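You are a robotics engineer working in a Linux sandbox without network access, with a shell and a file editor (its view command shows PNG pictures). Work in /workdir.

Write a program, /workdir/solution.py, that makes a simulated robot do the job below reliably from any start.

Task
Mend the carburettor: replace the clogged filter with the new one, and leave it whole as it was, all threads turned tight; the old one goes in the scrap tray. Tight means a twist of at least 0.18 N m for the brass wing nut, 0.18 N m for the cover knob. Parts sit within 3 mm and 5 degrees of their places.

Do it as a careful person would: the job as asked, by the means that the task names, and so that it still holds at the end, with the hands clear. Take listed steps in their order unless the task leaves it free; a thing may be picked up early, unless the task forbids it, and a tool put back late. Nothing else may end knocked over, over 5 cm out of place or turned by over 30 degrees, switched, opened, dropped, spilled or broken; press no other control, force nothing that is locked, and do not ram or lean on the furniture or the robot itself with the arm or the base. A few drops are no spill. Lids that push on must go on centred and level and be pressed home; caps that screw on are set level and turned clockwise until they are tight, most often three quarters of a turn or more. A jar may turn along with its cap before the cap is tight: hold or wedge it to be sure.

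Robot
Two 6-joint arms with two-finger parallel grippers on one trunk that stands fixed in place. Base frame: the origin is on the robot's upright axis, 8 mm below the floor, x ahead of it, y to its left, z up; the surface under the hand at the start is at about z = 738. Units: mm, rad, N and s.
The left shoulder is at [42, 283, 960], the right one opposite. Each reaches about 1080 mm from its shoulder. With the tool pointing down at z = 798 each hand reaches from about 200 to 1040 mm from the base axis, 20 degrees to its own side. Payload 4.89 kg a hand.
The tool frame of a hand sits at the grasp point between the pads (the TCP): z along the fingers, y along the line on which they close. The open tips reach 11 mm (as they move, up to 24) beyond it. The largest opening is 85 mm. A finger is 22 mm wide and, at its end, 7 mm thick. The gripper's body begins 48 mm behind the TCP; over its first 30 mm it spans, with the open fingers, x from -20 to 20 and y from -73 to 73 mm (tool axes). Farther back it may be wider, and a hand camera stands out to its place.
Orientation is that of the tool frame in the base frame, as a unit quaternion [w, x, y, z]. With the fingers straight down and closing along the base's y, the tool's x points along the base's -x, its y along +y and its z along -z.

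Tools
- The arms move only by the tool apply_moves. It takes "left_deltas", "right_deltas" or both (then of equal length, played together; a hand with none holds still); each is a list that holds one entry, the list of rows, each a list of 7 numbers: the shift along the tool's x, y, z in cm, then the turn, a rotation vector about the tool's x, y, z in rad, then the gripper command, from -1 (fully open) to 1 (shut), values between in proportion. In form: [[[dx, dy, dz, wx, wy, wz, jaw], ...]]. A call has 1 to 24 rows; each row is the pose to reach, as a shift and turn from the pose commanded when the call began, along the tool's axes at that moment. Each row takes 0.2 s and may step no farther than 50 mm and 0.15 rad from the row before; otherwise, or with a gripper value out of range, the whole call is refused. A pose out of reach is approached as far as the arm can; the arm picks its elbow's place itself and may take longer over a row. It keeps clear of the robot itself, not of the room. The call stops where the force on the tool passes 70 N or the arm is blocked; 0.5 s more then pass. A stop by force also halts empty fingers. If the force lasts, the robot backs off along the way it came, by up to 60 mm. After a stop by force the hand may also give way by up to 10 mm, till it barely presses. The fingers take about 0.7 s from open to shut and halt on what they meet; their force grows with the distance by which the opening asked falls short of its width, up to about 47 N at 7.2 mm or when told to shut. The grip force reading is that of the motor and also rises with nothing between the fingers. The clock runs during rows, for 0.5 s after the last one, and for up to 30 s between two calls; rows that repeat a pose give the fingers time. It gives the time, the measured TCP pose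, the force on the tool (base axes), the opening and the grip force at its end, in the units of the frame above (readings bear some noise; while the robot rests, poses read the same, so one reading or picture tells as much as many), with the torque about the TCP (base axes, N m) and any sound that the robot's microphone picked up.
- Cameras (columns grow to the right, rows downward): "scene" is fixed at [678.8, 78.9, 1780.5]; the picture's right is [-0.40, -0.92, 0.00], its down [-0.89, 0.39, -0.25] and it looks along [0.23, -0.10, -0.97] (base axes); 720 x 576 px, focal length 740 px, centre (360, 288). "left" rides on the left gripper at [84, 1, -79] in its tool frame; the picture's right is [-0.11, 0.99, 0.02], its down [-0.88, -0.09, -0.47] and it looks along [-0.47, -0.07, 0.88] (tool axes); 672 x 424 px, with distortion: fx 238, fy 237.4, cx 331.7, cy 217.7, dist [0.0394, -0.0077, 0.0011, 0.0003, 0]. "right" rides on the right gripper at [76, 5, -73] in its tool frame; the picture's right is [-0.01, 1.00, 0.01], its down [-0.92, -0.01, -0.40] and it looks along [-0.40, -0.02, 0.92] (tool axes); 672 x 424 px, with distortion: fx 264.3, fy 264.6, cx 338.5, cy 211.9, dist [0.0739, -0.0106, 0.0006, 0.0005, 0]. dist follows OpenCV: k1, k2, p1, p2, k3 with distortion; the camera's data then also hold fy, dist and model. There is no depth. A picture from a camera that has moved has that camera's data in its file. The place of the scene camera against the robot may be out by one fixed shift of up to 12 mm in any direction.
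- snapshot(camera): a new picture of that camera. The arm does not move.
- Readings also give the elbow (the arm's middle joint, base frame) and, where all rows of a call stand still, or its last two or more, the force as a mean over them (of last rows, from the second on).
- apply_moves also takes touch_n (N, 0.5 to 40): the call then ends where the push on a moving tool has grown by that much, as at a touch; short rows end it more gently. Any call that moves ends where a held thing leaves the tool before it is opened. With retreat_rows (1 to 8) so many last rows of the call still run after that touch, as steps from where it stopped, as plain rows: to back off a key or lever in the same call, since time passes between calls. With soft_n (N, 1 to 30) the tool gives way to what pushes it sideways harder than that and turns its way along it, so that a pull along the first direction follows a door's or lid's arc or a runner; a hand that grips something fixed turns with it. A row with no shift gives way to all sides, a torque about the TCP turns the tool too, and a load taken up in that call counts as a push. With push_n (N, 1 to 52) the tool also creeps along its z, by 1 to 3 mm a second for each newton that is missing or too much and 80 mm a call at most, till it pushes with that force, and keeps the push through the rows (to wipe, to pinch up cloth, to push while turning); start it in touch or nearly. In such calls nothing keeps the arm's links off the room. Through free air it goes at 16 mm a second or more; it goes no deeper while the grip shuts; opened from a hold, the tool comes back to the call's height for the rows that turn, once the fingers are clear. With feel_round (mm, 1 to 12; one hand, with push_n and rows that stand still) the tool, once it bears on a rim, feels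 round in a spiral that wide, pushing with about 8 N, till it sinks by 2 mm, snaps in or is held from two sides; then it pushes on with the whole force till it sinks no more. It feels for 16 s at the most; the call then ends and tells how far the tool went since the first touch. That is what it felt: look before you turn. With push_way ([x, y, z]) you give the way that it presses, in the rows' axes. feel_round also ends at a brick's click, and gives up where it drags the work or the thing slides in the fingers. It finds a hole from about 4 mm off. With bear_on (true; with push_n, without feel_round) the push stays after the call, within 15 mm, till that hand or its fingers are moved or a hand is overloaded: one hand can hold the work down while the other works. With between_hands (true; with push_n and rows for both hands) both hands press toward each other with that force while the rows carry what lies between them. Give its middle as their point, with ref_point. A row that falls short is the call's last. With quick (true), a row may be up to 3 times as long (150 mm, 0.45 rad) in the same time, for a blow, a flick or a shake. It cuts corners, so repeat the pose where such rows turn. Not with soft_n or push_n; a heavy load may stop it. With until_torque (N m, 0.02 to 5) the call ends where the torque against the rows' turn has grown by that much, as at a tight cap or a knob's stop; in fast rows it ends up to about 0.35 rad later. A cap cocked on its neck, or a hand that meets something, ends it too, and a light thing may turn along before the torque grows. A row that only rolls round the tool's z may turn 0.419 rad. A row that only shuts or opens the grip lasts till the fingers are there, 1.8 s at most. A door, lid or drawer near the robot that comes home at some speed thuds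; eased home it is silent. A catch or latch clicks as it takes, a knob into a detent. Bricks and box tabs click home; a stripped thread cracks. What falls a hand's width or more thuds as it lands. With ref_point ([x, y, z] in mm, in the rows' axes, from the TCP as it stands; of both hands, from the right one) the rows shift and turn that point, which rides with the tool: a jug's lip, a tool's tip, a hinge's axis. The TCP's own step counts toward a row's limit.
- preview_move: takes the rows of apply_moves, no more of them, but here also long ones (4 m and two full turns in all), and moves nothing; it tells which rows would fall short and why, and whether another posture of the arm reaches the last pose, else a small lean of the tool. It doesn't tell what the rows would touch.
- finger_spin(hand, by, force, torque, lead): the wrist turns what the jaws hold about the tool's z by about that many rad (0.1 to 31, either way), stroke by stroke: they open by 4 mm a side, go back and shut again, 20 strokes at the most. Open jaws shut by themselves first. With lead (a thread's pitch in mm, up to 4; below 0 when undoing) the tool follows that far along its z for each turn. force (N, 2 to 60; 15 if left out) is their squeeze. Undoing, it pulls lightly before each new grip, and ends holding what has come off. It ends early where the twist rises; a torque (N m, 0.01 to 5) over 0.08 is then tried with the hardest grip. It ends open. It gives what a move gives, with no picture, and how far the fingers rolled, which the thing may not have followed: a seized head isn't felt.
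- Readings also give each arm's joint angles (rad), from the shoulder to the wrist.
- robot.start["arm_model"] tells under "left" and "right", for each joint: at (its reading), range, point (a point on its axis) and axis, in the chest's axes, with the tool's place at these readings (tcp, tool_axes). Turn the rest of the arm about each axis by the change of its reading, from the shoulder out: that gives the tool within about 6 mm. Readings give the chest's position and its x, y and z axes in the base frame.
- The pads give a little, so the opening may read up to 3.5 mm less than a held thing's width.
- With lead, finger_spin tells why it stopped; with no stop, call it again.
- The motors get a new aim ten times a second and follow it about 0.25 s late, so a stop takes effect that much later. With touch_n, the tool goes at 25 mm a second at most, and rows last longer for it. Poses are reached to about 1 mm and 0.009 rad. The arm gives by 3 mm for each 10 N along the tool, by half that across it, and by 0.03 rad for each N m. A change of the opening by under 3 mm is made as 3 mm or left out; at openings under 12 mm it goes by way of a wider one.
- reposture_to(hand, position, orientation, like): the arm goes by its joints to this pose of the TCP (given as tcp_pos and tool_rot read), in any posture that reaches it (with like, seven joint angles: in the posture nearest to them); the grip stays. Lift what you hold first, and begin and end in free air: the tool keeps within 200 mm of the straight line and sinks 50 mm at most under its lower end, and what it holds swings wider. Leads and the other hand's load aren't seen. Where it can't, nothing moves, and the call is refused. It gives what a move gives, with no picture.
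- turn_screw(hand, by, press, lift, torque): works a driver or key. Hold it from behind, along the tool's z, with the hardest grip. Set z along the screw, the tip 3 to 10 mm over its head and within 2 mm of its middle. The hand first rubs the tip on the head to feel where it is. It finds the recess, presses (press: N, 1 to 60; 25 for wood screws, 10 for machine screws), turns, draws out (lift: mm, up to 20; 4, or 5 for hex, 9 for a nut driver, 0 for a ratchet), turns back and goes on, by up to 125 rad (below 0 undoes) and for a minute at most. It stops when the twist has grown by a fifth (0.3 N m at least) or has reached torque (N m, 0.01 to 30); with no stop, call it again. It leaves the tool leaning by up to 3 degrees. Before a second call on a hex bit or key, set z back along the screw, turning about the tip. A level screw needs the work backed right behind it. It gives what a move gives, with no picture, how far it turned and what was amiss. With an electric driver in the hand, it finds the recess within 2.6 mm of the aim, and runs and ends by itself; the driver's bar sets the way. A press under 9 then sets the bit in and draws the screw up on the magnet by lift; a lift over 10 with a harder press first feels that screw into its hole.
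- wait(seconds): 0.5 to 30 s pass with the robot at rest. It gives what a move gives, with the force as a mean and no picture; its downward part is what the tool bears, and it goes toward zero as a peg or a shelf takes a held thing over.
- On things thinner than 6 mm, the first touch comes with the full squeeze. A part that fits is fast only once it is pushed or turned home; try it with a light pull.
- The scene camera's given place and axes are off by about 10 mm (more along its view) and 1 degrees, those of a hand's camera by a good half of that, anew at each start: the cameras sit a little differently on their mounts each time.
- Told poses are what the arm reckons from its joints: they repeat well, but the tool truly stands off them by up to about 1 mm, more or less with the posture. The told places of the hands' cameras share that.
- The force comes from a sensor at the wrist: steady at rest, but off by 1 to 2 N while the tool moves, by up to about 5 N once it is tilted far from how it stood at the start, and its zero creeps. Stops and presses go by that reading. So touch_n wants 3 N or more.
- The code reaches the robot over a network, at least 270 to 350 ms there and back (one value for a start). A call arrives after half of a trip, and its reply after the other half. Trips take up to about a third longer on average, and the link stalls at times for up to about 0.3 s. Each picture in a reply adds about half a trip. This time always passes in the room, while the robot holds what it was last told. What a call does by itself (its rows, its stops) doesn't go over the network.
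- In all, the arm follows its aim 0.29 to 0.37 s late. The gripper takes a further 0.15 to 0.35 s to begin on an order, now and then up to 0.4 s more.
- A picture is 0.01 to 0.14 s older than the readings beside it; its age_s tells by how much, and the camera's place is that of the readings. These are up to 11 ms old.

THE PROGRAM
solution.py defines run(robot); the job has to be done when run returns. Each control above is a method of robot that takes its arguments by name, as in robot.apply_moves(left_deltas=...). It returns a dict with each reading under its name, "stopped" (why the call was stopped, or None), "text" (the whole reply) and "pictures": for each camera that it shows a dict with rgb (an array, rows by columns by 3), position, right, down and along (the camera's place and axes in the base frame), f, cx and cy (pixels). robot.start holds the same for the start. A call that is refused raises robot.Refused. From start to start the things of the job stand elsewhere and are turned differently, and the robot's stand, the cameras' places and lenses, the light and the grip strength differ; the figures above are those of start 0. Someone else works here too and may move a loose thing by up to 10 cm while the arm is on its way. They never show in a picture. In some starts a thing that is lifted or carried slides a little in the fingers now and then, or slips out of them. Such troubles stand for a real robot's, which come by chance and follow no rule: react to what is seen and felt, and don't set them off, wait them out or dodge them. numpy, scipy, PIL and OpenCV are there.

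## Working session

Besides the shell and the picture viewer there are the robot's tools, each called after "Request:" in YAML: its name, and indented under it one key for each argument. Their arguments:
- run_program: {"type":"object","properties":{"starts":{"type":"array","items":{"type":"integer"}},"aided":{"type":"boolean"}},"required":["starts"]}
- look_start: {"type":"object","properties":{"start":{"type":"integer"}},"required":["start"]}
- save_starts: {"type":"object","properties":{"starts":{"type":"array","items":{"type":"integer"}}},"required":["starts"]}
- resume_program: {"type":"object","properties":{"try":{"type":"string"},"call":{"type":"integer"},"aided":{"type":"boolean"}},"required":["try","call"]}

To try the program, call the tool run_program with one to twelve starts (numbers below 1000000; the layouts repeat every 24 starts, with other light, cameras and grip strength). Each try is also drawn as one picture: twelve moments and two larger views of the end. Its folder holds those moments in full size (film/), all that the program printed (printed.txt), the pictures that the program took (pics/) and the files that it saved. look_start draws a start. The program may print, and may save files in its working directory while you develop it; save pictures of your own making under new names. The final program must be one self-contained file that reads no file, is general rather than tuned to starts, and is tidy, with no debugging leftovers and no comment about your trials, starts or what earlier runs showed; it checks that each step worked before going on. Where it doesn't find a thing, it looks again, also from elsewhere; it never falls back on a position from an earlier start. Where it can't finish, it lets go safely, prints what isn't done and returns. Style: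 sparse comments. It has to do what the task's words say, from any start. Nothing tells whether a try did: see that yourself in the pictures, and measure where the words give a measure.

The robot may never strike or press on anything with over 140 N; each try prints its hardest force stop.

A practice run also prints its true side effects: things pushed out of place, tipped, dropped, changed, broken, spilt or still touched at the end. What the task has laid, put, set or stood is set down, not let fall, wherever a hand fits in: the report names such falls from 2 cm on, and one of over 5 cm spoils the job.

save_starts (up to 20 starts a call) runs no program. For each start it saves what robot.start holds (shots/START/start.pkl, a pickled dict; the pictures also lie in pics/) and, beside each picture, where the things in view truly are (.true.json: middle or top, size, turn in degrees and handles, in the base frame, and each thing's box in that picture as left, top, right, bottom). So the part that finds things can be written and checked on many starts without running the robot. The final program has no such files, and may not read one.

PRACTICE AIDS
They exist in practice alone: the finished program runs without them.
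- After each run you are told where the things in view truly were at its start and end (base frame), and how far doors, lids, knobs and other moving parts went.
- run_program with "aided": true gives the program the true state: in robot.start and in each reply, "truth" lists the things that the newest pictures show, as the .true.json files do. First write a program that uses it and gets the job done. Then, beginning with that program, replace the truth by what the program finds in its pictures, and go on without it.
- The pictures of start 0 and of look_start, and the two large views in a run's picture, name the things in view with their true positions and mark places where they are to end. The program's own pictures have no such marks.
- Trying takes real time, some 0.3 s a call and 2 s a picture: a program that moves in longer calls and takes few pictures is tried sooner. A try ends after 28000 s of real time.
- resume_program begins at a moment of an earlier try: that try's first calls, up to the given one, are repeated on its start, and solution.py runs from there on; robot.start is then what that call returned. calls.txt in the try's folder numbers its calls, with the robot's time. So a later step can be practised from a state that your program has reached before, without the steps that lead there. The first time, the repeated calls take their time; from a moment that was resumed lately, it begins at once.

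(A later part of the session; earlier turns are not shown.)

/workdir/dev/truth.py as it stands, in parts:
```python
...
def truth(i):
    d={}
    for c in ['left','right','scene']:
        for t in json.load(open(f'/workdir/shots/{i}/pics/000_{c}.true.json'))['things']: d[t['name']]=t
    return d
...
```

```bash
cd /workdir && cat dev/job.py
```

```text
# Heights over the table and widths, at the carburettor's nominal size.
STUD = 146.0
SEAT = {"old filter": 51.85, "new filter": 51.85, "plate": 103.6, "nut": 111.8, "cover": 51.85, "knob": 135.0}
THREAD = {"nut": 7.0, "knob": 5.5}
WIDTH = {"old filter": 60.0, "new filter": 60.0, "plate": 60.0, "nut": 16.4, "cover": 47.6, "knob": 33.2}
FINGERTIPS = {"old filter": 28.0, "new filter": 28.0, "plate": 1.5, "nut": 3.0, "cover": 67.7, "knob": 3.5}
LEANING = ("old filter", "new filter", "cover")
CAMERA_SPREAD = [4, 4, 4, 0.008, 0.008, 0.008, 1, 1, 0.005]
FAR_TWIST = 2.7
TRUE = {"old filter": "clogged filter", "new filter": "new filter", "plate": "filter end plate", "nut": "brass wing nut", "cover": "air filter cover", "knob": "cover knob", "base": "mower carburettor", "tray": "scrap tray"}


def redness(view):
    red, green, blue = np.moveaxis(view.rgb, -1, 0)
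    return ramp(red / (np.maximum(green, blue) + 8), 1.7, 2.3)


class Job:
    def __init__(self, robot):
        self.robot = robot
        self.left, self.right = Arm(robot, "left"), Arm(robot, "right")
        self.things = {}
        self.mounted = ["old filter", "plate", "nut", "cover", "knob"]
        self.busy = None
        self.scale, self.bias = 1.0, np.zeros(3)
        for arm in (self.left, self.right):
            view = View(robot.start["pictures"][arm.side])
            arm.fix = np.zeros(9)
            arm.bracket = view.told_axes @ (arm.pos - view.told_eye), view.told_axes @ arm.rot

    def true(self, name):
        t = self.robot.T[TRUE[name]]
        if t["tilt"] > 25:
            raise SystemExit("%s tipped %s" % (name, t))
        return Thing(name if name != "tray" else "base", at_height(t["centre"], t["foot_top_z"][0] + 30 * np.sin(np.radians(t["tilt"]))) + self.bias, spin(UP * np.radians(t["yaw"])), self.scale)

    def level(self, height):
        return self.base.pos + UP * height * self.scale

    def look(self, arm, tag="", margin=1.5):
        self.robot.tag = tag
        view = View(self.robot.snapshot(camera=arm.side)["pictures"][arm.side], arm.fix)
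        view.tool = view.told_eye + arm.bracket[0] @ view.told_axes, view.told_axes.T @ arm.bracket[1]
        view.mask_fingers(*view.tool, arm.gap, margin)
        self.robot.shots[-1].update(fix=arm.fix, tool=view.tool, held=arm.held and vars(self.carried(arm)) | {"solids": None}, mounted=list(self.mounted),
                                    base=getattr(self, "base", None) and vars(self.base) | {"solids": None})
        return view

    def carried(self, arm, tool=None):
        pos, rot = tool or (arm.pos, arm.rot)
        return Thing(arm.held.name, pos + rot @ arm.held.pos, rot @ arm.held.rot, self.scale)

    def hold(self, arm, thing, tool=None):
        pos, rot = tool or (arm.pos, arm.rot)
        arm.held = Thing(thing.name, rot.T @ (thing.pos - pos), rot.T @ thing.rot, self.scale)

    def withdraw(self, arm):
        if arm is self.busy:
            self.rise(arm)
            self.busy = None
        home = np.array([500.0, arm.sign * 400, 1040])
        arm.move(home, arm.heading(home) + arm.twist, 0)

    def use(self, arm):
        if self.busy is not arm:
            self.withdraw(self.left if arm is self.right else self.right)
            self.busy = arm

    def clear_height(self, arm):
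        """Height of the TCP at which the hand and its load pass over everything."""
        highest = self.level(STUD + 14 * ("knob" in self.mounted))[2]
        return highest + 8 + max(23, arm.pos[2] - self.carried(arm).pos[2] if arm.held else 0)

    def rise(self, arm):
        if arm.aim[2] < self.clear_height(arm) - 3:
            arm.move(arm.reachable(at_height(arm.aim, self.clear_height(arm)), arm.yaw, arm.lean))

    def travel(self, arm, pos, yaw, lean=0.0, opening=None):
        self.use(arm)
        if apart(pos, arm.aim) > 25 or abs(yaw - arm.yaw) > 0.5:
            self.rise(arm)
            over = at_height(pos, max(pos[2], self.clear_height(arm)))
            swing = yaw - arm.heading(pos) - arm.twist
            if abs(swing) > 0.7 and not (arm.held and lean):
                if abs(arm.lean) > 0.05:
                    arm.move(arm.reachable(arm.aim, 0), lean=0)
                arm.roll(-swing)
            arm.move(arm.reachable(over, yaw, lean), yaw, lean, opening)
        pos = arm.reachable(pos, yaw, lean)
        if np.linalg.norm(pos - arm.aim) > 0.3 or abs(yaw - arm.yaw) + abs(lean - arm.lean) > 0.01 or opening not in (None, arm.opening):
            arm.move(pos, yaw, lean, opening)

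    def steer(self, arm, point, goal):
        """Brings a point of the tool's frame over the goal, sinking by up to 4.5 mm."""
        for _ in range(3):
            miss = at_height(goal - arm.pos - arm.rot @ point, 0)
            if np.linalg.norm(miss) < 0.3:
                break
            arm.move(arm.aim + miss - 1.5 * UP)
        log("steered", goal - arm.pos - arm.rot @ point)

    def calibrate(self, arm):
        top = self.level(STUD + 8)
        back = at_height(unit(arm.base[:2] - top[:2]), 0)
        first = arm is self.worker
        poses = [(90, 75, 0, 0), (0, 55, -2.7, 0), (0, 50, -1.4, 0), (0, 50, 0, 0), (0, 50, 1.4, 0), (0, 50, 2.7, 0), (0, 50, 2.7, 0.5)]
        views = []
        for inward, height, twist, lean in poses:
            pos = top + inward * back + height * UP
            self.travel(arm, pos, arm.heading(pos) + twist, lean, 85)
            views.append(self.look(arm, "cal" if first else "cal2", 6))
        guess = self.base

        def build(values):
            for view in views:
                view.adjust(values[:9])
            scale = guess.scale + values[12]
            foot = top + values[9:12] - UP * (STUD + 8) * scale
            return [Thing("cover", foot + UP * SEAT["cover"] * scale, scale=scale),
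                    Thing("base", foot, spin(UP * values[13]), scale),
                    Thing("knob", foot + UP * (SEAT["knob"] * scale + values[15]), spin(UP * values[14]), scale)]

        spread = CAMERA_SPREAD + ([30, 30, 15, 0.05] if first else [30, 30, 0.5, 0.0005]) + [9, 9, 1.5]
        values = fit(views, lambda v: build(v)[:1], spread, [40, 25, 12, 6], images=[redness(v) for v in views])[0]
        for n, period in ((1, np.pi), (2, np.pi / 3)):
            def match(angle):
                values[12 + n] = angle
                things = build(values)
                return sum(edge_match(view, things[n], others=things[:1] * (n == 1), span=2.5)[0] for view in views)
            values[12 + n] = max(np.arange(0, period, 0.07), key=match)
            values, shares, _ = fit(views, lambda v: build(v)[:n + 1], spread, [6, 3, 2, 1.5], values)
        log("calibrated", arm.side, values, shares.T)
        arm.fix = values[:9]
        self.things["cover"], self.base, self.things["knob"] = build(values)
        self.scale = self.base.scale

    def track(self, arm, view):
        """Follows the carburettor by its base plate."""
        if apart(self.true("base").pos, self.base.pos) > 4 or abs(wrap(self.true("base").yaw - self.base.yaw, np.pi)) > 0.06:
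            log("BASE MOVED")
            self.base = Thing("base", at_height(self.true("base").pos, self.base.pos[2]), self.true("base").rot, self.scale)
        view.blockers = [Thing("dish", self.base.pos, scale=self.scale), *(self.seated(name) for name in self.mounted)]
        view.blockers += [self.carried(arm)] if arm.held else []
        build = lambda v: [self.base.moved([v[0], v[1], 0], UP * v[2])]
        values, share, count = fit([view], build, [3, 3, 0.06], [5, 3, 1.5])
        view.blockers = []
        log("track", values, share, count)
        if share[0, 0] > 0.6 and count[0, 0] > 50:
            self.base = build(values)[0]

    def seated(self, name):
        return Thing(name, self.level(SEAT[name]), scale=self.scale)

    def locate(self, arm, name):
        view = self.look(arm, "locate " + name)
        true = self.true(name)
        if name in self.mounted:
            self.track(arm, view)
            if apart(true.pos, self.base.pos) < 1.6 or name in THREAD:
                true.pos[:2] = self.base.pos[:2]
            if name not in THREAD:
                true.pos[2] = self.level(SEAT[name])[2]
        elif name in self.things and apart(true.pos, self.things[name].pos) < 2:
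            true.pos = self.things[name].pos
        self.things[name] = true
        return true

    def grasp_point(self, thing, yaw, lean):
        pad = thing.pos + thing.rot[:, 2] * (FINGERTIPS[thing.name] * self.scale + 9 * np.cos(lean) + 11 * abs(np.sin(lean)))
        return pad - tool_frame(yaw, lean)[:, 2] * (tip_length(WIDTH[thing.name] * self.scale) - 9)

    def lean_for(self, arm, name, *feet):
        """The least lean with which the arm holds the part at all these places, if there is one."""
        for lean in (0.35, 0.45, 0.55, 0.65, 0.75) if name in LEANING else (0.0,):
            poses = [(Thing(name, foot, scale=self.scale), arm.heading(foot) + FAR_TWIST) for foot in feet]
            if all(arm.slack(self.grasp_point(thing, yaw, lean), yaw, lean) > (12 if lean else 0) for thing, yaw in poses):
                return lean
        return None

    def hover(self, arm, name, twist, lean=0.0):
        """Goes over the part with open fingers until it is seen right below them."""
        thing = self.seated(name) if name in self.mounted else self.things[name]
        opening = min(85, WIDTH[name] * self.scale + (28 if name == "nut" else 18))
        for _ in range(4):
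            yaw = arm.heading(thing.pos) + twist
            self.travel(arm, self.grasp_point(thing, yaw, lean) + UP * (30 if name in THREAD and name in self.mounted else 45), yaw, lean, opening)
            before, thing = thing, self.locate(arm, name)
            if apart(before.pos, thing.pos) < 12:
                if name == "nut":
                    yaw += wrap(thing.yaw - yaw, np.pi)
                return thing, yaw
        raise Trouble(f"the {name} does not stay where it was seen")

    def reach_round(self, arm, thing, yaw, lean=0.0):
        point = self.grasp_point(thing, yaw, lean)
        if abs(yaw - arm.yaw) > 0.3 and not lean:
            arm.roll(arm.yaw - yaw)
        if apart(point, arm.aim) > 3 or abs(yaw - arm.yaw) > 0.02:
            arm.move(arm.reachable(at_height(point, arm.aim[2] - 5), yaw, lean), yaw)
        if arm.move(point + 2 * UP, touch_n=6):
            raise Trouble(f"the fingers met something on the way to the {thing.name}")
        arm.move(arm.aim + point - arm.pos)

    def take(self, arm, thing):
        width = WIDTH[thing.name] * self.scale
        gap = arm.grip(0 if thing.name == "nut" else width - 5.5)
        if abs(gap - width) > 3:
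            raise Trouble(f"the fingers did not close on the {thing.name}")
        self.hold(arm, thing)
        arm.held.pos[1] -= arm.held.top[1]

    def let_go(self, arm):
        thing, arm.held = self.carried(arm), None
        self.things[thing.name] = thing
        arm.grip(min(85, WIDTH[thing.name] * self.scale + (28 if thing.name == "nut" else 16)))

    def pick(self, arm, name, goal):
        where = self.level(STUD + 10) if name in self.mounted else self.things[name].pos + 40 * UP
        lean = self.lean_for(arm, name, where, goal)
        if lean is None:
            raise SystemExit("out of reach")
        thing, yaw = self.hover(arm, name, FAR_TWIST if lean else 0, lean)
        self.reach_round(arm, thing, yaw, lean)
        self.take(arm, thing)
        self.look(arm, "taken " + name)
        if name in self.mounted:
            self.lift_off(arm)

    def lift_off(self, arm):
        name = arm.held.name
        self.mounted.remove(name)
        if arm.move(arm.aim + UP * (self.level(STUD)[2] + 8 - self.carried(arm).pos[2]), touch_n=9):
            raise SystemExit(f"the {name} catches on the stud")
        self.look(arm, "lifted " + name)

    def carry(self, arm, foot, yaw=None):
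        yaw = arm.heading(foot) + (arm.twist if abs(arm.lean) > 0.2 else 0) if yaw is None else yaw
        lean = arm.lean if abs(arm.lean) > 0.2 else 0.0
        self.travel(arm, foot - tool_frame(yaw, lean) @ arm.held.pos, yaw, lean)

    def lower(self, arm, z, touch=3.5):
        """Lowers the held part until it bears on something; gives the height of its foot over z."""
        arm.move(arm.aim + UP * (z - 5 - self.carried(arm).pos[2]), step=3.5, touch_n=touch)
        return self.carried(arm).pos[2] - z

    def set_down(self, arm, place):
        self.carry(arm, place + 18 * UP)
        self.look(arm, "over place " + arm.held.name)
        log("set down at", self.lower(arm, place[2]))
        name = arm.held.name
        self.let_go(arm)
        arm.move(arm.reachable(arm.aim + 45 * UP, arm.yaw, arm.lean))
        self.look(arm, "left " + name)

    def put_on(self, arm):
        """Lowers the held part over the stud until it rests."""
        name = arm.held.name
        rest = self.level(SEAT[name] + THREAD.get(name, 0))[2]
        self.carry(arm, self.level(STUD) + 9 * UP)
        self.track(arm, self.look(arm, "over stud " + name))
        if name in LEANING:
            self.steer(arm, arm.held.pos, self.base.pos)
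            arm.move(arm.aim + UP * (rest + 22 - self.carried(arm).pos[2]), touch_n=5)
            self.look(arm, "near seat " + name)
        self.steer(arm, arm.held.top if name == "cover" else arm.held.pos, self.base.pos)
        for attempt in range(4):
            short = self.lower(arm, rest, 4)
            log("PUT", name, attempt, "short %.1f" % short)
            if short < 2:
                break
            self.look(arm, "blocked " + name)
            arm.move(rest=3, push_n=8, feel_round=4)
        else:
            raise SystemExit(f"the {name} does not go on")
        self.let_go(arm)
        self.mounted.append(name)
        if name not in THREAD:
            arm.move(arm.reachable(arm.aim + 45 * UP, arm.yaw, arm.lean))
            self.locate(arm, name)

    def regrip(self, arm, name, twist, look):
        """Opens, turns the wrist to about this twist, and sets the fingers round the nut or knob again."""
        arm.held = None
        turn = arm.twist - twist
        if name == "nut":
            turn = np.round(turn / np.pi) * np.pi
        arm.roll(turn, opening=WIDTH[name] * self.scale + (28 if name == "nut" else 11))
        if look:
            thing = self.locate(arm, name)
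            yaw = arm.yaw + (wrap(thing.yaw - arm.yaw, np.pi) if name == "nut" else 0)
            miss = self.grasp_point(thing, yaw, 0) - arm.pos
            if np.linalg.norm(miss) > 0.8 or abs(yaw - arm.yaw) > 0.06:
                arm.move(arm.aim + miss, yaw, 0)

    def squeeze(self, name):
        return 0 if name == "nut" else WIDTH[name] * self.scale - 5.5

    def unscrew(self, name):
        arm = self.worker
        half = np.pi / 2 if name == "nut" else 2.7
        thing, yaw = self.hover(arm, name, -0.9)
        self.reach_round(arm, thing, yaw)
        arm.grip(self.squeeze(name))
        for _ in range(4):
            arm.roll(-0.13)
        self.track(arm, self.look(arm, "cracked " + name))
        for stroke in range(40):
            turn = half - arm.twist
            arm.roll(-turn, -turn / TURN, self.squeeze(name))
            self.things[name].pos[2] += turn / TURN
            if self.things[name].pos[2] > self.level(SEAT[name] + THREAD[name])[2] - 1.0:
                low, aim = arm.pos[2], arm.aim
                self.take(arm, self.things[name])
                if not arm.move(aim + 5 * UP, step=2, touch_n=3.5) and arm.pos[2] > low + 3.5:
                    log("FREE", name, stroke)
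                    return self.lift_off(arm)
                arm.move(aim)
            self.regrip(arm, name, -half, stroke % 3 == 0 or arm.held)
        raise SystemExit(f"the {name} does not come off")

    def screw_on(self, name):
        arm = self.worker
        half = np.pi / 2 if name == "nut" else 2.7
        for stroke in range(40):
            self.regrip(arm, name, half - 0.3, stroke % 3 == 0)
            zero = arm.read("moment")[2]
            turn = half + arm.twist
            near = self.things[name].pos[2] - self.level(SEAT[name])[2] < turn / TURN + 1.0
            if arm.roll(turn, turn / TURN, self.squeeze(name), 0.25 if near else 0.4, until_torque=0.1 if near else 0.2):
                if arm.twist < -1.8:
                    self.regrip(arm, name, 1.0, True)
                    arm.grip(self.squeeze(name))
                twists = []
                while len(twists) < 12 and sum(t > 0.33 for t in twists) < 2 and not (len(twists) > 6 and max(twists) < 0.1):
                    arm.roll(0.08)
                    twists.append(arm.read("moment")[2] - zero)
                log("TWISTS", name, stroke, np.array(twists))
                if max(twists) > 0.2:
                    break
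            else:
                self.things[name].pos[2] -= turn / TURN
        arm.grip(WIDTH[name] * self.scale + 28)
        arm.move(arm.reachable(arm.aim + 30 * UP, 0))
        self.locate(arm, name)

    def choose_places(self):
        spots = [np.array([x, y, self.base.pos[2]]) for x in self.base.pos[0] - np.arange(120, 190, 10) for y in self.base.pos[1] + np.arange(-350, 350, 10)]
        taken = [(self.base.pos, 175), (self.true("new filter").pos, 150), (self.true("tray").pos, 170), (self.robot.T.get("air cleaner board", {"centre": [0, 0]})["centre"], 210)]
        self.places = {}
        for name in ("plate", "nut", "old filter", "knob", "cover"):
            arms = (self.left, self.right) if name == "old filter" else (self.worker,)
            good = [s for s in spots if all(apart(s, p) > r for p, r in taken) and all(apart(s, arm.base) < (960 if name in LEANING else 880) for arm in arms)]
            self.places[name] = min(good, key=lambda s: apart(s, self.base.pos - [200, 0, 0]))
            taken.append((self.places[name], 100))
        log("places", self.places)

    def work(self):
        self.base = self.true("base").moved([6, -5, 3])
        self.scale = self.base.scale = 0.97
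        arm = self.worker = min((self.left, self.right), key=lambda a: apart(a.base, self.base.pos))
        self.calibrate(arm)
        self.bias = self.base.pos - self.true("base").pos
        self.bias[2] = self.level(125)[2] - self.robot.T["air filter cover"]["foot_top_z"][1] + 10 * self.scale
        log("bias", self.bias, self.scale)
        keep = self.base, dict(self.things), self.scale
        self.calibrate(self.left if arm is self.right else self.right)
        self.base, self.things, self.scale = keep
        self.choose_places()
        over_stud = self.level(STUD + 10)
        for name in ("knob", "cover", "nut", "plate"):
            log("=====", "off", name)
            self.unscrew(name) if name in THREAD else self.pick(arm, name, self.places[name])
            self.set_down(arm, self.places[name])
        log("===== old filter")
        tray = lambda: self.true("tray").pos + 4 * UP + at_height(unit(self.right.base - self.true("tray").pos), 0) * np.clip(apart(self.right.base, self.true("tray").pos) - 1000, 0, 15)
        if self.lean_for(self.right, "old filter", over_stud, tray() + 40 * UP) is None:
            self.pick(self.left, "old filter", self.places["old filter"])
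            self.set_down(self.left, self.places["old filter"])
        self.pick(self.right, "old filter", tray() + 40 * UP)
        self.carry(self.right, tray() + 150 * UP - [90, 30, 0])
        self.look(self.right, "tray")
        self.carry(self.right, tray() + 50 * UP)
        self.look(self.right, "tray")
        self.set_down(self.right, tray())
        log("===== new filter")
        self.things["new filter"] = self.true("new filter")
        tilted = self.robot.T["new filter"]["tilt"] > 2
        self.pick(self.left, "new filter", over_stud)
        if tilted:
            self.set_down(self.left, self.places["old filter"])
            self.pick(self.left, "new filter", over_stud)
        self.put_on(self.left)
        for name in ("plate", "nut", "cover", "knob"):
            log("=====", "on", name)
            self.pick(arm, name, over_stud)
            self.put_on(arm)
            if name in THREAD:
                self.screw_on(name)
        self.withdraw(arm)


def run(robot):
    rec = Rec(robot)
    job = Job(rec)
    try:
        job.work()
        print("done")
    except (Trouble, SystemExit) as trouble:
        print("TROUBLE", trouble)
        log("TROUBLE", trouble)
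        job.look(job.busy, "trouble")
        rec.wait(seconds=2)
        job.look(job.busy, "trouble")
    finally:
        rec.snapshot(camera="scene")
        rec.save()
```

```bash
cd /workdir && cat dev/rec.py dev/build.sh dev/off.py dev/evloc.py dev/data.py dev/truth.py dev/exp1.py; ls runs; ls shots/0 shots/0/pics; cat shots/0/pics/*scene*.true.json | head -c 3000
```

```text
import pickle, time
np.set_printoptions(suppress=True, precision=2, linewidth=200)
LOG = open('log.txt', 'w')
def log(*a): print(*a, file=LOG, flush=True)
class Rec:
    """Development wrapper: logs calls and stores what each picture was taken with."""
    def __init__(s, robot):
        s.r = robot; s.start = robot.start; s.Refused = robot.Refused
        s.last = robot.start; s.shots = []; s.tag = ''; s.n = 0; s.T = {}; s.shown = {}; s.news = []
        s.note(robot.start)
        for c in robot.start.get('pictures', {}): s.store(c, robot.start)
    def note(s, r):
        for t in r.get('truth', []):
            k = t['name'] + ('/top' if 'top' in t else ''); o = s.shown.get(k); s.T[k] = t
            if 'centre' in t and (o is None or np.abs(np.subtract(o['centre'], t['centre'])).max() > 0.5 or abs(o['tilt'] - t['tilt']) > 0.5 or abs(o['yaw'] - t['yaw']) > 1.5):
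                s.shown[k] = t; s.news.append('      T %s %s yaw %d tilt %d %s' % (k, [int(v) for v in t['centre']], t['yaw'], t['tilt'], [int(v) for v in t['foot_top_z']]))
    def flush(s):
        for n in s.news: log(n)
        s.news = []
    def store(s, c, r):
        p = dict(r['pictures'][c]); p['png'] = cv2.imencode('.png', p.pop('rgb'))[1]
        s.shots.append(dict(n=s.n, cam=c, tag=s.tag, pic=p, truth=r.get('truth'), T=dict(s.T),
                            state={k: v for k, v in s.last.items() if k not in ('pictures', 'text', 'truth')}))
    def snapshot(s, camera):
        r = s.r.snapshot(camera=camera); s.n += 1; s.note(r); s.store(camera, r)
        log('   #%d snap %s %s (shot %d)' % (s.n, camera, s.tag, len(s.shots) - 1)); s.flush()
        return r
    def __getattr__(s, name):
        f = getattr(s.r, name)
        def call(**kw):
            r = f(**kw); s.n += 1; s.last = r; s.note(r)
            h = kw.get('hand') or ('left' if 'left_deltas' in kw else 'right')
            rows = kw.get(h + '_deltas', [[[0] * 7]])[0]
            extra = [x[:150] for x in r['text'].split('\n') if not x.startswith(('left_', 'right_', 'chest', 'clock', 'left joints', 'right joints'))]
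            if 'clock' in r:
                log('   #%d t%.0f %s %s n%d' % (s.n, r['clock'], h[0], '' if name == 'apply_moves' else name, len(rows)), np.array(rows[-1]) * [10, 10, 10, 1, 1, 1, 1], {k: v for k, v in kw.items() if 'deltas' not in k} or '',
                  'p', r[h + '_tcp_pos'], 'q6', r[h + '_joint angles'][6], 'F', r.get(h + '_mean force', r[h + '_wrist_force']), 'M', r[h + '_moment'], 'g', r[h + '_finger_gap'], r[h + '_grasp_force'], extra or ''); s.flush()
            return r
        return call
    def save(s): pickle.dump(s.shots, open('shots.pkl', 'wb'))
cd /workdir && cat dev/motion.py dev/sight.py dev/shapes.py dev/rec.py dev/job.py > solution.py && python -m py_compile solution.py
import sys; sys.path.insert(0,'/workdir/dev')
from data import *
import time
for f in ('a_motion','b_shapes','c_sight'): exec(open(f'/workdir/src/{f}.py').read())
np.set_printoptions(suppress=True,precision=2,linewidth=200)
TRUE = {"old filter": "clogged filter", "new filter": "new filter", "plate": "filter end plate", "nut": "brass wing nut", "cover": "air filter cover", "knob": "cover knob","base": "mower carburettor", "tray": "scrap tray"}
SEAT = {"old filter": 51.85, "new filter": 51.85, "plate": 103.6, "nut": 111.8, "cover": 51.85, "knob": 135.0}
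def toolof(st,h): return np.array(st[h+'_tcp_pos']),Rotation.from_quat(np.roll(st[h+'_tool_rot'],-1)).as_matrix()
def startview(pic,st,h):
    v=View(pic)
    if h!='scene': v.tool=toolof(st,h); v.mask_fingers(st[h+'_finger_gap'],6)
    p=v.project(lattice(200,[730],10)[None]*[1,2,1]+[850,0,0]); v.wood=np.median(sample(v.shades,p)[sample(v.clear,p)>0],0); v.shades-=v.wood
    return v
def V(s,margin=1.5):
    v=View(s['pic'],s['fix'],s['wood']); v.tool=s['tool']; v.mask_fingers(s['state'][s['cam']+'_finger_gap'],margin); return v
def TH(d): return Thing(d['name'],d['pos'],d['rot'],d['scale'])
def tru(s,name):
    t=[x for x in s['truth'] if x['name']==TRUE[name] and 'centre' in x]
    t=t[0] if t else s['T'].get(TRUE[name])
    return t and Thing(name,at_height(t['centre'],t['foot_top_z'][0]),spin(UP*np.radians(t['yaw'])),s['base']['scale'])
def load2(d):
    S=load(d); runs=sorted(glob.glob('runs/02[01]_*'))
    if d not in runs: return S
    W={s['cam']:startview(s['pic'],s['state'],s['cam']).wood for s in S[:3]}
    Y=pickle.load(open('/workdir/dev/caly.pkl','rb'))[1][2*runs.index(d):][:2]
    cams=[[s['cam'] for s in S if s['tag']==t][0] for t in ('cal','cal2')]
    for s in S:
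        s['wood']=W[s['cam']]
        if 'fix' in s:
            y,foot,st=Y[cams.index(s['cam'])]; s['fix']=y[:9]; s['dz']=foot[2]-s['base']['pos'][2]; s['s0']=s['base']['scale']
            s['base']=dict(s['base'],pos=at_height(s['base']['pos'],foot[2]),scale=st)
    return S
def draw(v,things,z=3,half=100,others=()):
    c=v.project(things[0].middle).round().astype(int); o=c-half
    im=cv2.warpAffine(v.rgb,np.array([[z,0,-o[0]*z],[0,z,-o[1]*z]],float),(int(2*half*z),)*2,flags=cv2.INTER_CUBIC).clip(0,255).astype('u1')
    for t in things:
        for p in v.edges(t,[*things,*others])[1]: cv2.circle(im,tuple(((p-o)*z*16).astype(int).tolist()),12,(0,255,255),-1,cv2.LINE_AA,4)
    return im
exec(open('dev/off.py').read())
rng=np.random.default_rng(0); R={}; bad=[]
def spins(t):
    per={'nut':np.pi,'knob':np.pi/3}.get(t.name,0.1)
    return [t.moved(turn=t.rot[:,2]*a) for a in np.arange(0,per-.01,np.pi/12)]
for d in sorted(glob.glob('runs/02[01]_*')):
    S=load2(d)
    for i,s in enumerate(S):
        if 'fix' not in s: continue
        n=[n for n in SEAT if s['tag'].endswith(n)]
        if not n or s['tag'].startswith(('cracked','blocked')): continue
        n=n[0]; t=tru(s,n); b=TH(s['base']); v=V(s); t0=time.time()
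        if s['T'][TRUE[n]]['tilt']>1: continue
        body=Thing('body',b.pos,scale=b.scale)
        if s['held']:
            kind='held '+n+(' (stud)' if s['tag'].startswith(('lifted','over stud','near')) else ''); h=TH(s['held']); ref=Thing(n,at_height(h.pos,t.pos[2]),t.rot,b.scale)
            if apart(ref.pos,t.pos)>1.8: ref=t
            g=ref.moved([0,0,rng.uniform(0,7)],UP*rng.uniform(-.1,.1))
            f,q=recognise([v],[g],lattice(0,np.arange(-10,1.1,1)),[1,.3,3,.01,.03,.2],[body],s['tool'][1])
        elif n in s['mounted']:
            oth=[body,*(Thing(m,b.pos+UP*SEAT[m]*b.scale,scale=b.scale) for m in s['mounted'])]
            b=refine([v],b,[3,3,0,0,0,.06],oth)[0]; body=Thing('body',b.pos,scale=b.scale)
            kind='on '+n; ref=Thing(n,at_height(b.pos,t.pos[2]),t.rot,b.scale)
            if n in('nut','knob'):
                f,q=recognise([v],spins(ref.moved([0,0,rng.uniform(-3,3)],UP*rng.uniform(0,9))),lattice(0,np.arange(-4,4.1,1)),[.3,.3,3,0,0,.2],[body])
            else: f,q=recognise([v],[ref],lattice(8),[3,3,.7,.02,.02,0],[body])
        else:
            kind='loose '+n; ref=t
            f,q=recognise([v],spins(t.moved([*rng.uniform(-12,12,2),0],UP*rng.uniform(0,9))),lattice(16),[3,3,.7,.02,.02,.2],[body])
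        e=tool_frame(np.arctan2(-s['tool'][1][0,1],s['tool'][1][1,1])).T@(f.pos-ref.pos)*[1,1,-1]
        r=[*e,np.degrees(f.tilt),np.degrees(wrap(f.yaw-t.yaw,np.pi if n=='nut' else np.pi/3)) if n in('nut','knob') else 0,q,time.time()-t0]
        R.setdefault(kind,[]).append(r)
        if np.abs(e).max()>2.2 or q<.55 or r[3]>3 or abs(r[4])>6: print(d[9:],i,s['tag'],np.array(r)); bad.append(draw(v,[f],100/(f.radius*2+25),int(f.radius*2+25),[body]))
for k in sorted(R): X=np.array(R[k]); print('%-22s'%k,len(X),'med',np.median(X,0),'sd',1.48*np.median(np.abs(X-np.median(X,0)),0)[:5],'qmin %.2f'%X[:,5].min())
if bad: sheet(bad[:24],8)
import pickle, glob, cv2, numpy as np
def load(d):
    S=pickle.load(open(d+'/shots.pkl','rb'))
    for s in S: s['pic']['rgb']=cv2.imdecode(s['pic'].pop('png'),1); s['dir']=d
    return S
def sheet(ims,cols=3,out='/tmp/a.png',scale=1.0,labels=None):
    ims=[cv2.resize(np.ascontiguousarray(i),None,fx=scale,fy=scale,interpolation=cv2.INTER_AREA if scale<1 else cv2.INTER_CUBIC) for i in ims]
    h=max(i.shape[0] for i in ims); w=max(i.shape[1] for i in ims)
    W=np.zeros((h*((len(ims)+cols-1)//cols),w*min(cols,len(ims)),3),'u1')
    for j,i in enumerate(ims):
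        if i.ndim==2: i=np.dstack([i]*3)
        if labels: i=cv2.putText(i.copy(),str(labels[j]),(3,14),0,0.5,(0,255,255),1)
        W[(j//cols)*h:(j//cols)*h+i.shape[0],(j%cols)*w:(j%cols)*w+i.shape[1]]=i
    cv2.imwrite(out,W[...,::-1])
import json,pickle
def truth(i):
    d={}
    for c in ['left','right','scene']:
        for t in json.load(open(f'/workdir/shots/{i}/pics/000_{c}.true.json'))['things']: d[t['name']]=t
    return d
def start(i):
    return pickle.load(open(f'/workdir/shots/{i}/start.pkl','rb'))

def run(robot):
    rec = Rec(robot)
    w = rec.wait(seconds=0.5); pics = {}
    for c in ('left', 'right', 'scene'): pics.update(rec.snapshot(camera=c)['pictures'])
    rec.start = {**w, 'pictures': pics}
    job = Job(rec); L, R = job.left, job.right
    try:
        job.scale = 0.96; job.base = job.true('base'); job.worker = job.busy = L; job.mounted = ['old filter']
        job.rise(L)
        for x in ():
            p = np.array([x, 420., 900]); sh = L.aim_rot.T @ (p - L.aim) / 10
            r = robot.preview_move(left_deltas=[[[*map(float, sh), 0, 0, 0, 0]]])
            print(x, round(817 - np.hypot(np.sqrt((x - 60) ** 2 - 134 ** 2) - 100, 182), 1), r['text'][:110].replace('\n', ' '))
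        R.move([620, -120, 1080], -1.57, 0); R.move(lean=1.9)
        for name in ('plate', 'nut', 'knob', 'cover', 'new filter'):
            job.look(L, 'x')
            job.things[name] = job.true(name); place = job.things[name].pos.copy()
            job.pick(L, name, place); back = L.aim + 150 * UP, L.yaw, L.lean
            L.move(back[0]); L.move([620, 150, 1050], 1.57, 0); L.move([620, -10, 1190], lean=1.4)
            job.look(R, 'under ' + name)
            if name == 'plate':
                L.move([620, 100, 1100], 1.57, 0); job.look(R, 'hand'); L.move([660, 60, 1100], yaw=0); job.look(R, 'hand')
            L.move([620, 150, 1050], 1.57, 0)
            L.move(*back); job.set_down(L, place)
    finally:
        rec.save()
003_start0
004_start0
005_start0
006_start0
007_start0
008_start0
009_start0
010_start0
011_start0
012_start0
013_start0
014_start0
015_start0
016_start0
017_start0
018_start1
019_start15
019_start16
019_start17
019_start18
019_start19
019_start2
019_start20
019_start21
019_start4
019_start7
019_start8
019_start9
020_start3
020_start5
021_start0
021_start10
021_start1006
021_start1011
021_start1022
021_start12
021_start17
021_start18
021_start2
021_start20
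021_start21
021_start9
022_start9
023_start9
shots/0:
pics
start.pkl

shots/0/pics:
000_left.json
000_left.png
000_left.true.json
000_right.json
000_right.png
000_right.true.json
000_scene.json
000_scene.png
000_scene.true.json
{"time_s": 0.0, "things": [{"name": "mower carburettor", "centre": [858.0, 23.0, 811.0], "size": [155.0, 124.0, 146.0], "yaw": -107.0, "tilt": 0, "foot_top_z": [738.0, 884.0], "box": [287, 295, 407, 395]}, {"name": "new filter", "centre": [864.0, 320.0, 773.0], "size": [60.0, 60.0, 52.0], "yaw": -8.0, "tilt": 0, "foot_top_z": [747.0, 799.0], "box": [109, 399, 166, 447]}, {"name": "air filter cover", "centre": [858.0, 23.0, 832.0], "size": [80.0, 80.0, 83.0], "yaw": -107.0, "tilt": 0, "foot_top_z": [790.0, 873.0], "box": [313, 300, 375, 368]}, {"name": "cover knob", "centre": [858.0, 23.0, 883.0], "size": [33.0, 33.0, 19.0], "yaw": -107.0, "tilt": 0, "foot_top_z": [873.0, 892.0], "box": [329, 310, 357, 338]}, {"name": "scrap tray", "top": [1010.0, -253.0, 742.0], "size": [157.0, 110.0], "yaw": -66.0}, {"name": "air cleaner board", "centre": [942.0, 347.0, 743.0], "size": [239.0, 201.0, 9.0], "yaw": -66.0, "tilt": 0, "foot_top_z": [738.0, 747.0], "box": [0, 273, 220, 497]}]}
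```

View /workdir/start0/pics/000_scene.png

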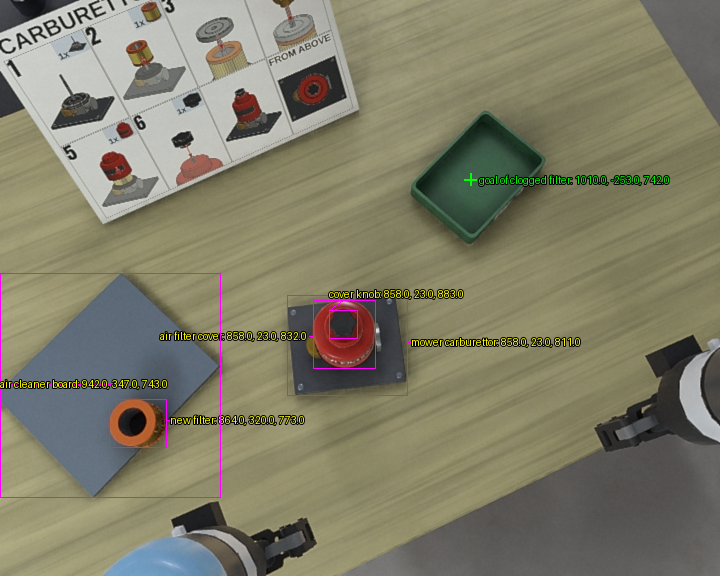

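```bash
cd /workdir && python - <<'E'
import sys; sys.path.insert(0,'dev')
from truth import *
for i in range(24):
    t=truth(i); g=lambda n:t.get(n,{})
    print(i,g('mower carburettor').get('centre'),g('mower carburettor').get('yaw'),g('mower carburettor').get('foot_top_z'),'nf',g('new filter').get('centre'),g('new filter').get('tilt'),'tray',g('scrap tray').get('top'),g('scrap tray').get('yaw'),'board',g('air cleaner board').get('centre'),g('air cleaner board').get('yaw'),[k for k in t if k not in('mower carburettor','new filter','scrap tray','air cleaner board','air filter cover','cover knob')])
E
grep -v '^      T' runs/021_start2/log.txt | cut -c1-210 | sed -n '40,110p'
```

```text
0 [858.0, 23.0, 811.0] -107.0 [738.0, 884.0] nf [864.0, 320.0, 773.0] 0 tray [1010.0, -253.0, 742.0] -66.0 board [942.0, 347.0, 743.0] -66.0 []
1 [837.0, 160.0, 804.0] -61.0 [737.0, 870.0] nf [755.0, 332.0, 761.0] 0 tray [922.0, -103.0, 741.0] -71.0 board [966.0, 389.0, 742.0] -96.0 []
2 [864.0, 39.0, 795.0] -62.0 [727.0, 863.0] nf [767.0, 289.0, 751.0] 0 tray None -91.0 board None None []
3 [781.0, -36.0, 808.0] -171.0 [735.0, 881.0] nf [815.0, 154.0, 761.0] 0 tray [967.0, -300.0, 739.0] -103.0 board None None []
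4 [827.0, 28.0, 802.0] -108.0 [736.0, 869.0] nf [885.0, 352.0, 769.0] 0 tray None -103.0 board None None []
5 [837.0, 135.0, 802.0] -93.0 [725.0, 878.0] nf [844.0, 384.0, 761.0] 0 tray None -127.0 board None None []
6 [830.0, 99.0, 789.0] -37.0 [723.0, 854.0] nf [969.0, 361.0, 755.0] 0 tray [965.0, -89.0, 727.0] -57.0 board [967.0, 437.0, 727.0] -80.0 []
7 [832.0, 184.0, 798.0] -64.0 [726.0, 870.0] nf [746.0, 349.0, 752.0] 0 tray None -72.0 board [925.0, 494.0, 731.0] -134.0 []
8 [805.0, 77.0, 813.0] -77.0 [739.0, 886.0] nf [895.0, 278.0, 774.0] 0 tray [922.0, -118.0, 743.0] -66.0 board None None []
9 [808.0, 90.0, 792.0] -89.0 [722.0, 862.0] nf [960.0, 319.0, 751.0] 9 tray None -115.0 board None None []
10 [918.0, 169.0, 805.0] -118.0 [736.0, 873.0] nf [799.0, 419.0, 770.0] 0 tray [974.0, -120.0, 741.0] -76.0 board [890.0, 434.0, 741.0] -90.0 []
11 [837.0, 100.0, 795.0] -62.0 [728.0, 862.0] nf [976.0, 335.0, 760.0] 0 tray None -48.0 board [908.0, 394.0, 732.0] -63.0 []
12 [906.0, 167.0, 811.0] -5.0 [734.0, 887.0] nf [869.0, 423.0, 770.0] 0 tray [1011.0, -56.0, 738.0] -89.0 board None None []
13 [823.0, 157.0, 807.0] -128.0 [735.0, 878.0] nf [788.0, 380.0, 769.0] 0 tray None -114.0 board [826.0, 453.0, 740.0] -92.0 []
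14 [864.0, 186.0, 797.0] -65.0 [725.0, 868.0] nf [908.0, 422.0, 760.0] 0 tray [1001.0, -55.0, 729.0] -89.0 board None None []
15 [756.0, -43.0, 807.0] -88.0 [733.0, 881.0] nf [848.0, 254.0, 769.0] 0 tray None -62.0 board None None []
16 [828.0, 96.0, 794.0] -79.0 [723.0, 864.0] nf [954.0, 346.0, 758.0] 0 tray [977.0, -141.0, 728.0] -74.0 board None None []
17 [909.0, 231.0, 791.0] -53.0 [725.0, 856.0] nf [790.0, 398.0, 749.0] 0 tray [1016.0, -29.0, 729.0] -110.0 board [996.0, 500.0, 730.0] -108.0 []
18 [871.0, 108.0, 793.0] -70.0 [724.0, 863.0] nf [984.0, 360.0, 758.0] 0 tray [1031.0, -115.0, 727.0] -136.0 board None None []
19 [815.0, -95.0, 790.0] -72.0 [721.0, 860.0] nf [873.0, 117.0, 755.0] 0 tray [859.0, -389.0, 725.0] -110.0 board None None []
20 [861.0, -9.0, 792.0] -110.0 [721.0, 864.0] nf [879.0, 200.0, 755.0] 0 tray [910.0, -268.0, 725.0] -127.0 board [941.0, 256.0, 725.0] -77.0 []
21 [865.0, 68.0, 806.0] -111.0 [734.0, 877.0] nf [840.0, 362.0, 766.0] 15 tray [893.0, -168.0, 738.0] -105.0 board None None []
22 [882.0, 230.0, 799.0] -105.0 [732.0, 867.0] nf [945.0, 466.0, 765.0] 0 tray [1012.0, 13.0, 736.0] -94.0 board None None []
23 [870.0, 160.0, 787.0] -50.0 [721.0, 852.0] nf [973.0, 351.0, 753.0] 0 tray [1012.0, -96.0, 725.0] -83.0 board None None []
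   #36 t53 r  n4 [ 0.    0.    0.    0.    0.   -1.29 -1.  ]  p [832.4, 19.9, 918.8] q6 -2.7 F [-0.7, -0.2, 0.3] M [0.02, -0.11, 0.01] g 85.3 0.1 
   #37 t54 r  n1 [ 0.    0.    0.    0.    0.   -0.01 -1.  ]  p [832.5, 19.9, 919.0] q6 -2.705 F [-0.5, -0.3, 0.2] M [0.05, -0.07, 0.01] g 85.3 0.0 
   #38 snap right cal2 (shot 15)
   #39 t56 r  n4 [ 30.81 -20.49   0.    -0.     0.5    0.    -1.  ]  p [864.0, 38.6, 918.8] q6 -2.691 F [-0.9, 1.5, 0.8] M [-0.2, -0.03, -0.14] g 85.3 0.1 
   #40 snap right cal2 (shot 16)
calibrated right [-2.12  4.86 16.4  -0.01  0.01 -0.   -0.2   0.7  -0.    0.16  0.62  1.42  0.    2.05 -0.04  0.1 ] [[0.79 0.97 0.91 0.78 0.89 0.91 0.89]
 [0.87 0.92 0.93 0.82 0.79 0.95 0.96]
 [0.92 0.88 0.98 0.79 0.89 0.76 0.92]]
places {'plate': array([683.98,  38.56, 723.8 ]), 'nut': array([693.98, -61.44, 723.8 ]), 'old filter': array([693.98, 138.56, 723.8 ]), 'knob': array([ 683.98, -161.44,  723.8 ]), 'cover': array([ 733.98, -251
===== off knob
   #41 t62 r  n15 [-234.26  462.46 -265.96   -0.16   -0.48    0.63   -1.  ]  p [500.3, -399.4, 1039.4] q6 -2.686 F [-0.2, 0.2, -0.1] M [-0.04, -0.03, 0.0] g 85.3 0.0 
   #42 t65 l  n9 [ 0.    0.    0.    0.    0.    3.59 -1.  ]  p [499.6, 399.9, 1040.2] q6 -0.897 F [0.3, -0.2, 0.4] M [0.03, 0.04, 0.01] g 85.3 0.1 
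   #43 t70 l  n14 [-507.37  -75.44  132.1     0.      0.      0.56   -0.16]  p [864.3, 40.1, 908.6] q6 -0.899 F [0.2, -0.6, -0.3] M [0.08, 0.04, -0.01] g 49.3 0.1 
   #44 snap left locate knob (shot 17)
track [-0.15  0.36  0.  ] [[0.9]] [[161]]
   #45 t74 l  n1 [ 0.39 -0.   28.    0.    0.   -0.   -0.16] {'touch_n': 6} p [864.6, 39.5, 881.1] q6 -0.899 F [0.0, 0.1, 0.5] M [-0.02, 0.02, -0.01] g 49.3 0.1 
   #46 t75 l  n1 [-0.26 -0.93  3.2   0.    0.    0.   -0.16]  p [863.8, 38.7, 877.6] q6 -0.897 F [0.2, -0.1, 0.2] M [0.01, 0.03, 0.01] g 49.3 0.1 
   #47 t77 l  n1 [0.   0.   0.   0.   0.   0.   0.39]  p [864.2, 38.8, 877.9] q6 -0.899 F [0.82, 0.47, 0.6] M [-0.08, 0.3, -0.03] g 30.7 32.0 
   #48 t78 l  n1 [ 0.    0.    0.    0.    0.   -0.13  0.39]  p [864.0, 38.9, 877.8] q6 -0.771 F [-2.2, -0.7, 1.3] M [0.11, 0.11, -0.11] g 30.7 31.7 
   #49 t80 l  n1 [ 0.    0.    0.    0.    0.   -0.13  0.39]  p [864.0, 38.9, 877.8] q6 -0.639 F [1.2, -0.7, 0.4] M [0.36, -0.21, -0.05] g 30.7 32.3 
   #50 t81 l  n1 [ 0.    0.    0.    0.    0.   -0.13  0.39]  p [864.0, 38.8, 877.8] q6 -0.511 F [1.0, 1.8, 0.3] M [-0.04, 0.11, 0.0] g 30.7 32.1 
   #51 t82 l  n1 [ 0.    0.    0.    0.    0.   -0.13  0.39]  p [864.0, 38.9, 877.8] q6 -0.382 F [-0.2, -0.3, 0.2] M [0.06, -0.07, -0.03] g 30.7 32.7 
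   #52 snap left cracked knob (shot 18)
track [ 0.13 -0.65 -0.  ] [[0.93]] [[175]]
   #53 t86 l  n9 [ 0.    0.   -0.49 -0.   -0.   -3.08  0.39]  p [864.1, 38.6, 878.0] q6 2.705 F [0.4, 0.3, 0.4] M [-0.03, 0.07, -0.02] g 30.7 32.0 
   #54 t90 l  n15 [0.   0.   0.   0.   0.   5.4  0.01]  p [863.7, 38.4, 877.8] q6 -2.702 F [0.0, 0.3, 0.2] M [-0.04, 0.02, 0.0] g 42.3 0.2 
   #55 snap left locate knob (shot 19)
track [-0.55  0.06  0.  ] [[0.92]] [[174]]
   #56 t95 l  n15 [ 0.    0.   -0.86  0.    0.   -5.4   0.39]  p [863.8, 39.0, 878.9] q6 2.7 F [0.1, 0.3, 0.0] M [-0.06, 0.04, -0.03] g 29.9 29.7 
   #57 t100 l  n15 [0.   0.   0.   0.   0.   5.4  0.01]  p [864.0, 38.7, 879.2] q6 -2.702 F [0.0, 0.6, -0.3] M [-0.09, 0.01, 0.0] g 42.0 0.0 
   #58 t104 l  n15 [ 0.    0.   -0.86  0.    0.   -5.4   0.39]  p [864.1, 38.8, 880.2] q6 2.698 F [0.5, -0.1, 0.1] M [0.02, 0.07, -0.03] g 30.7 34.2 
   #59 t108 l  n15 [0.   0.   0.   0.   0.   5.4  0.01]  p [863.3, 38.6, 879.7] q6 -2.697 F [-0.1, -0.1, 0.3] M [0.0, -0.01, 0.0] g 42.3 0.1 
   #60 t113 l  n15 [ 0.    0.   -0.86  0.    0.   -5.4   0.39]  p [863.8, 39.2, 880.2] q6 2.702 F [0.1, 0.6, 0.2] M [-0.06, 0.02, -0.03] g 30.7 31.6 
   #61 t118 l  n15 [0.   0.   0.   0.   0.   5.4  0.01]  p [863.6, 38.9, 880.3] q6 -2.704 F [0.1, 0.0, 0.2] M [0.0, 0.01, 0.01] g 42.9 0.1 
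   #62 snap left locate knob (shot 20)
track [-0.09  0.18 -0.  ] [[0.94]] [[174]]
   #63 t123 l  n15 [ 0.    0.   -0.86  0.    0.   -5.4   0.39]  p [863.7, 39.3, 881.3] q6 2.704 F [0.2, -0.2, 0.6] M [-0.03, 0.04, -0.02] g 29.9 26.4 
   #64 t127 l  n15 [0.   0.   0.   0.   0.   5.4  0.01]  p [863.8, 39.0, 881.6] q6 -2.704 F [0.1, 0.4, -0.4] M [-0.05, 0.02, 0.01] g 42.0 0.0 
   #65 t132 l  n15 [ 0.    0.   -0.86  0.    0.   -5.4   0.39]  p [864.0, 38.8, 883.0] q6 2.704 F [0.1, 0.4, -0.2] M [-0.05, 0.02, -0.02] g 30.4 29.3 
   #66 t133 l  n1 [0.   0.   0.   0.   0.   0.   0.39]  p [864.0, 38.8, 883.0] q6 2.704 F [-0.01, 0.16, -0.2] M [0.0, 0.0, 0.0] g 30.4 29.6 
   #67 t135 l  n3 [ 0.    0.   -5.    0.    0.    0.    0.39] {'touch_n': 3.5} p [864.0, 38.8, 883.0] q6 2.704 F [-0.6, 0.4, -1.0] M [-0.02, 0.02, 0.03] g 30.4 29.4 ["stopped in row 3 (left hand): the force on 
   #68 t136 l  n1 [0.   0.   1.51 0.   0.   0.   0.39]  p [864.0, 38.8, 883.0] q6 2.704 F [0.3, 0.1, 2.0] M [0.01, 0.07, 0.02] g 30.4 29.2 
   #69 t140 l  n15 [0.   0.   0.   0.   0.   5.4  0.01]  p [863.0, 38.5, 881.0] q6 -2.705 F [0.5, 0.0, 0.3] M [0.0, 0.08, 0.01] g 42.3 0.1 
   #70 snap left locate knob (shot 21)
track [ 0.21  0.01 -0.  ] [[0.91]] [[175]]
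   #71 t142 l  n1 [ 0.52  0.07 -1.9   0.    0.    0.    0.01]  p [864.0, 39.4, 883.3] q6 -2.704 F [0.0, -0.1, -0.1] M [0.01, 0.0, 0.0] g 42.3 0.0 
   #72 t147 l  n15 [ 0.    0.   -0.86  0.    0.   -5.4   0.39]  p [864.0, 38.5, 884.3] q6 2.707 F [0.4, 0.1, 0.5] M [-0.03, 0.06, -0.02] g 30.7 32.9 
   #73 t148 l  n1 [0.   0.   0.   0.   0.   0.   0.39]  p [864.0, 38.6, 884.2] q6 2.705 F [0.25, 0.15, 0.41] M [0.02, 0.07, -0.01] g 30.7 33.4 
   #74 t150 l  n3 [ 0.    0.   -5.    0.    0.   -0.    0.39] {'touch_n': 3.5} p [863.9, 38.7, 889.2] q6 2.705 F [0.1, 0.3, -0.1] M [-0.04, 0.03, -0.01] g 30.7 33.6 
FREE knob 6
   #75 t151 l  n1 [ 0.    0.   -7.5   0.    0.    0.    0.39] {'touch_n': 9} p [864.2, 38.7, 896.9] q6 2.705 F [-0.2, 0.3, 0.2] M [-0.05, -0.03, -0.01] g 30.7 33.1 
   #76 snap left lifted knob (shot 22)
   #77 t154 l  n7 [0.   0.   0.   0.   0.   2.7  0.39]  p [864.1, 38.4, 896.6] q6 0.0 F [-0.2, 0.4, -0.1] M [-0.06, -0.02, 0.0] g 30.7 33.0 
   #78 t157 l  n7 [ 114.09 -243.3     0.05    0.      0.      0.3     0.39]  p [684.3, -161.2, 896.6] q6 0.002 F [0.0, 0.2, -0.3] M [-0.02, 0.01, 0.01] g 30.7 33.1 
   #79 t159 l  n4 [  0.     0.   127.57   0.     0.     0.     0.39]  p [684.6, -161.2, 768.5] q6 0.002 F [0.4, 0.0, 0.5] M [0.0, 0.08, 0.01] g 30.7 33.1 
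   #80 snap left over place knob (shot 23)
   #81 t162 l  n7 [ 0.    0.   22.36  0.    0.    0.    0.39] {'touch_n': 3.5} p [684.5, -161.1, 752.3] q6 0.002 F [-0.2, 0.5, 0.4] M [-0.08, -0.03, 0.01] g 30.7 33.2 ["stopped in row 7 (left hand): the force o
set down at 1.1633418264556212
   #82 t163 l  n1 [ 0.    0.    0.    0.    0.    0.   -0.11]  p [684.6, -161.1, 752.4] q6 0.002 F [-0.17, 0.49, 0.43] M [-0.05, -0.02, 0.01] g 47.6 0.1 
   #83 t164 l  n2 [  0.     0.   -45.     0.     0.     0.    -0.11]  p [684.7, -161.0, 797.4] q6 0.002 F [-0.1, 0.6, -0.3] M [-0.08, 0.0, -0.01] g 47.6 0.1 
   #84 snap left left knob (shot 24)
===== off cover
   #85 t167 l  n3 [  0.     0.   -95.07   0.     0.     0.    -0.11]  p [684.7, -161.1, 892.0] q6 0.002 F [-0.1, -0.4, -0.3] M [0.05, 0.01, 0.0] g 47.6 0.1 
   #86 t169 l  n7 [ 0.    0.    0.   -0.   -0.   -2.7  -0.11]  p [684.3, -161.5, 892.6] q6 2.702 F [-0.4, 0.1, -0.1] M [-0.02, -0.04, 0.0] g 47.6 0.1 
   #87 t172 l  n7 [ -85.07 -255.03  -13.47    0.05    0.35   -0.3    -0.48]  p [860.1, 41.0, 905.5] q6 2.681 F [-0.3, 1.0, 0.2] M [-0.15, 0.02, -0.01] g 63.5 0.0 
   #88 snap left locate cover (shot 25)
track [-0.25  0.02  0.  ] [[0.98]] [[171]]
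   #89 t176 l  n2 [-14.93   0.16  40.32   0.     0.     0.    -0.48] {'touch_n': 6} p [860.5, 41.5, 863.1] q6 2.679 F [0.1, 1.1, 0.4] M [-0.16, 0.08, -0.02] g 63.5 0.1 
   #90 t178 l  n1 [-1.14  0.35  1.99  0.    0.    0.   -0.48]  p [859.6, 42.3, 861.1] q6 2.679 F [-0.2, 0.9, 0.0] M [-0.14, 0.03, 0.0] g 63.5 0.0 
   #91 t180 l  n1 [0.   0.   0.   0.   0.   0.   0.07]  p [859.6, 42.2, 861.2] q6 2.679 F [-0.14, 0.8, 0.22] M [-0.12, 0.04, 0.0] g 44.1 31.3 
   #92 snap left taken cover (shot 26)
```

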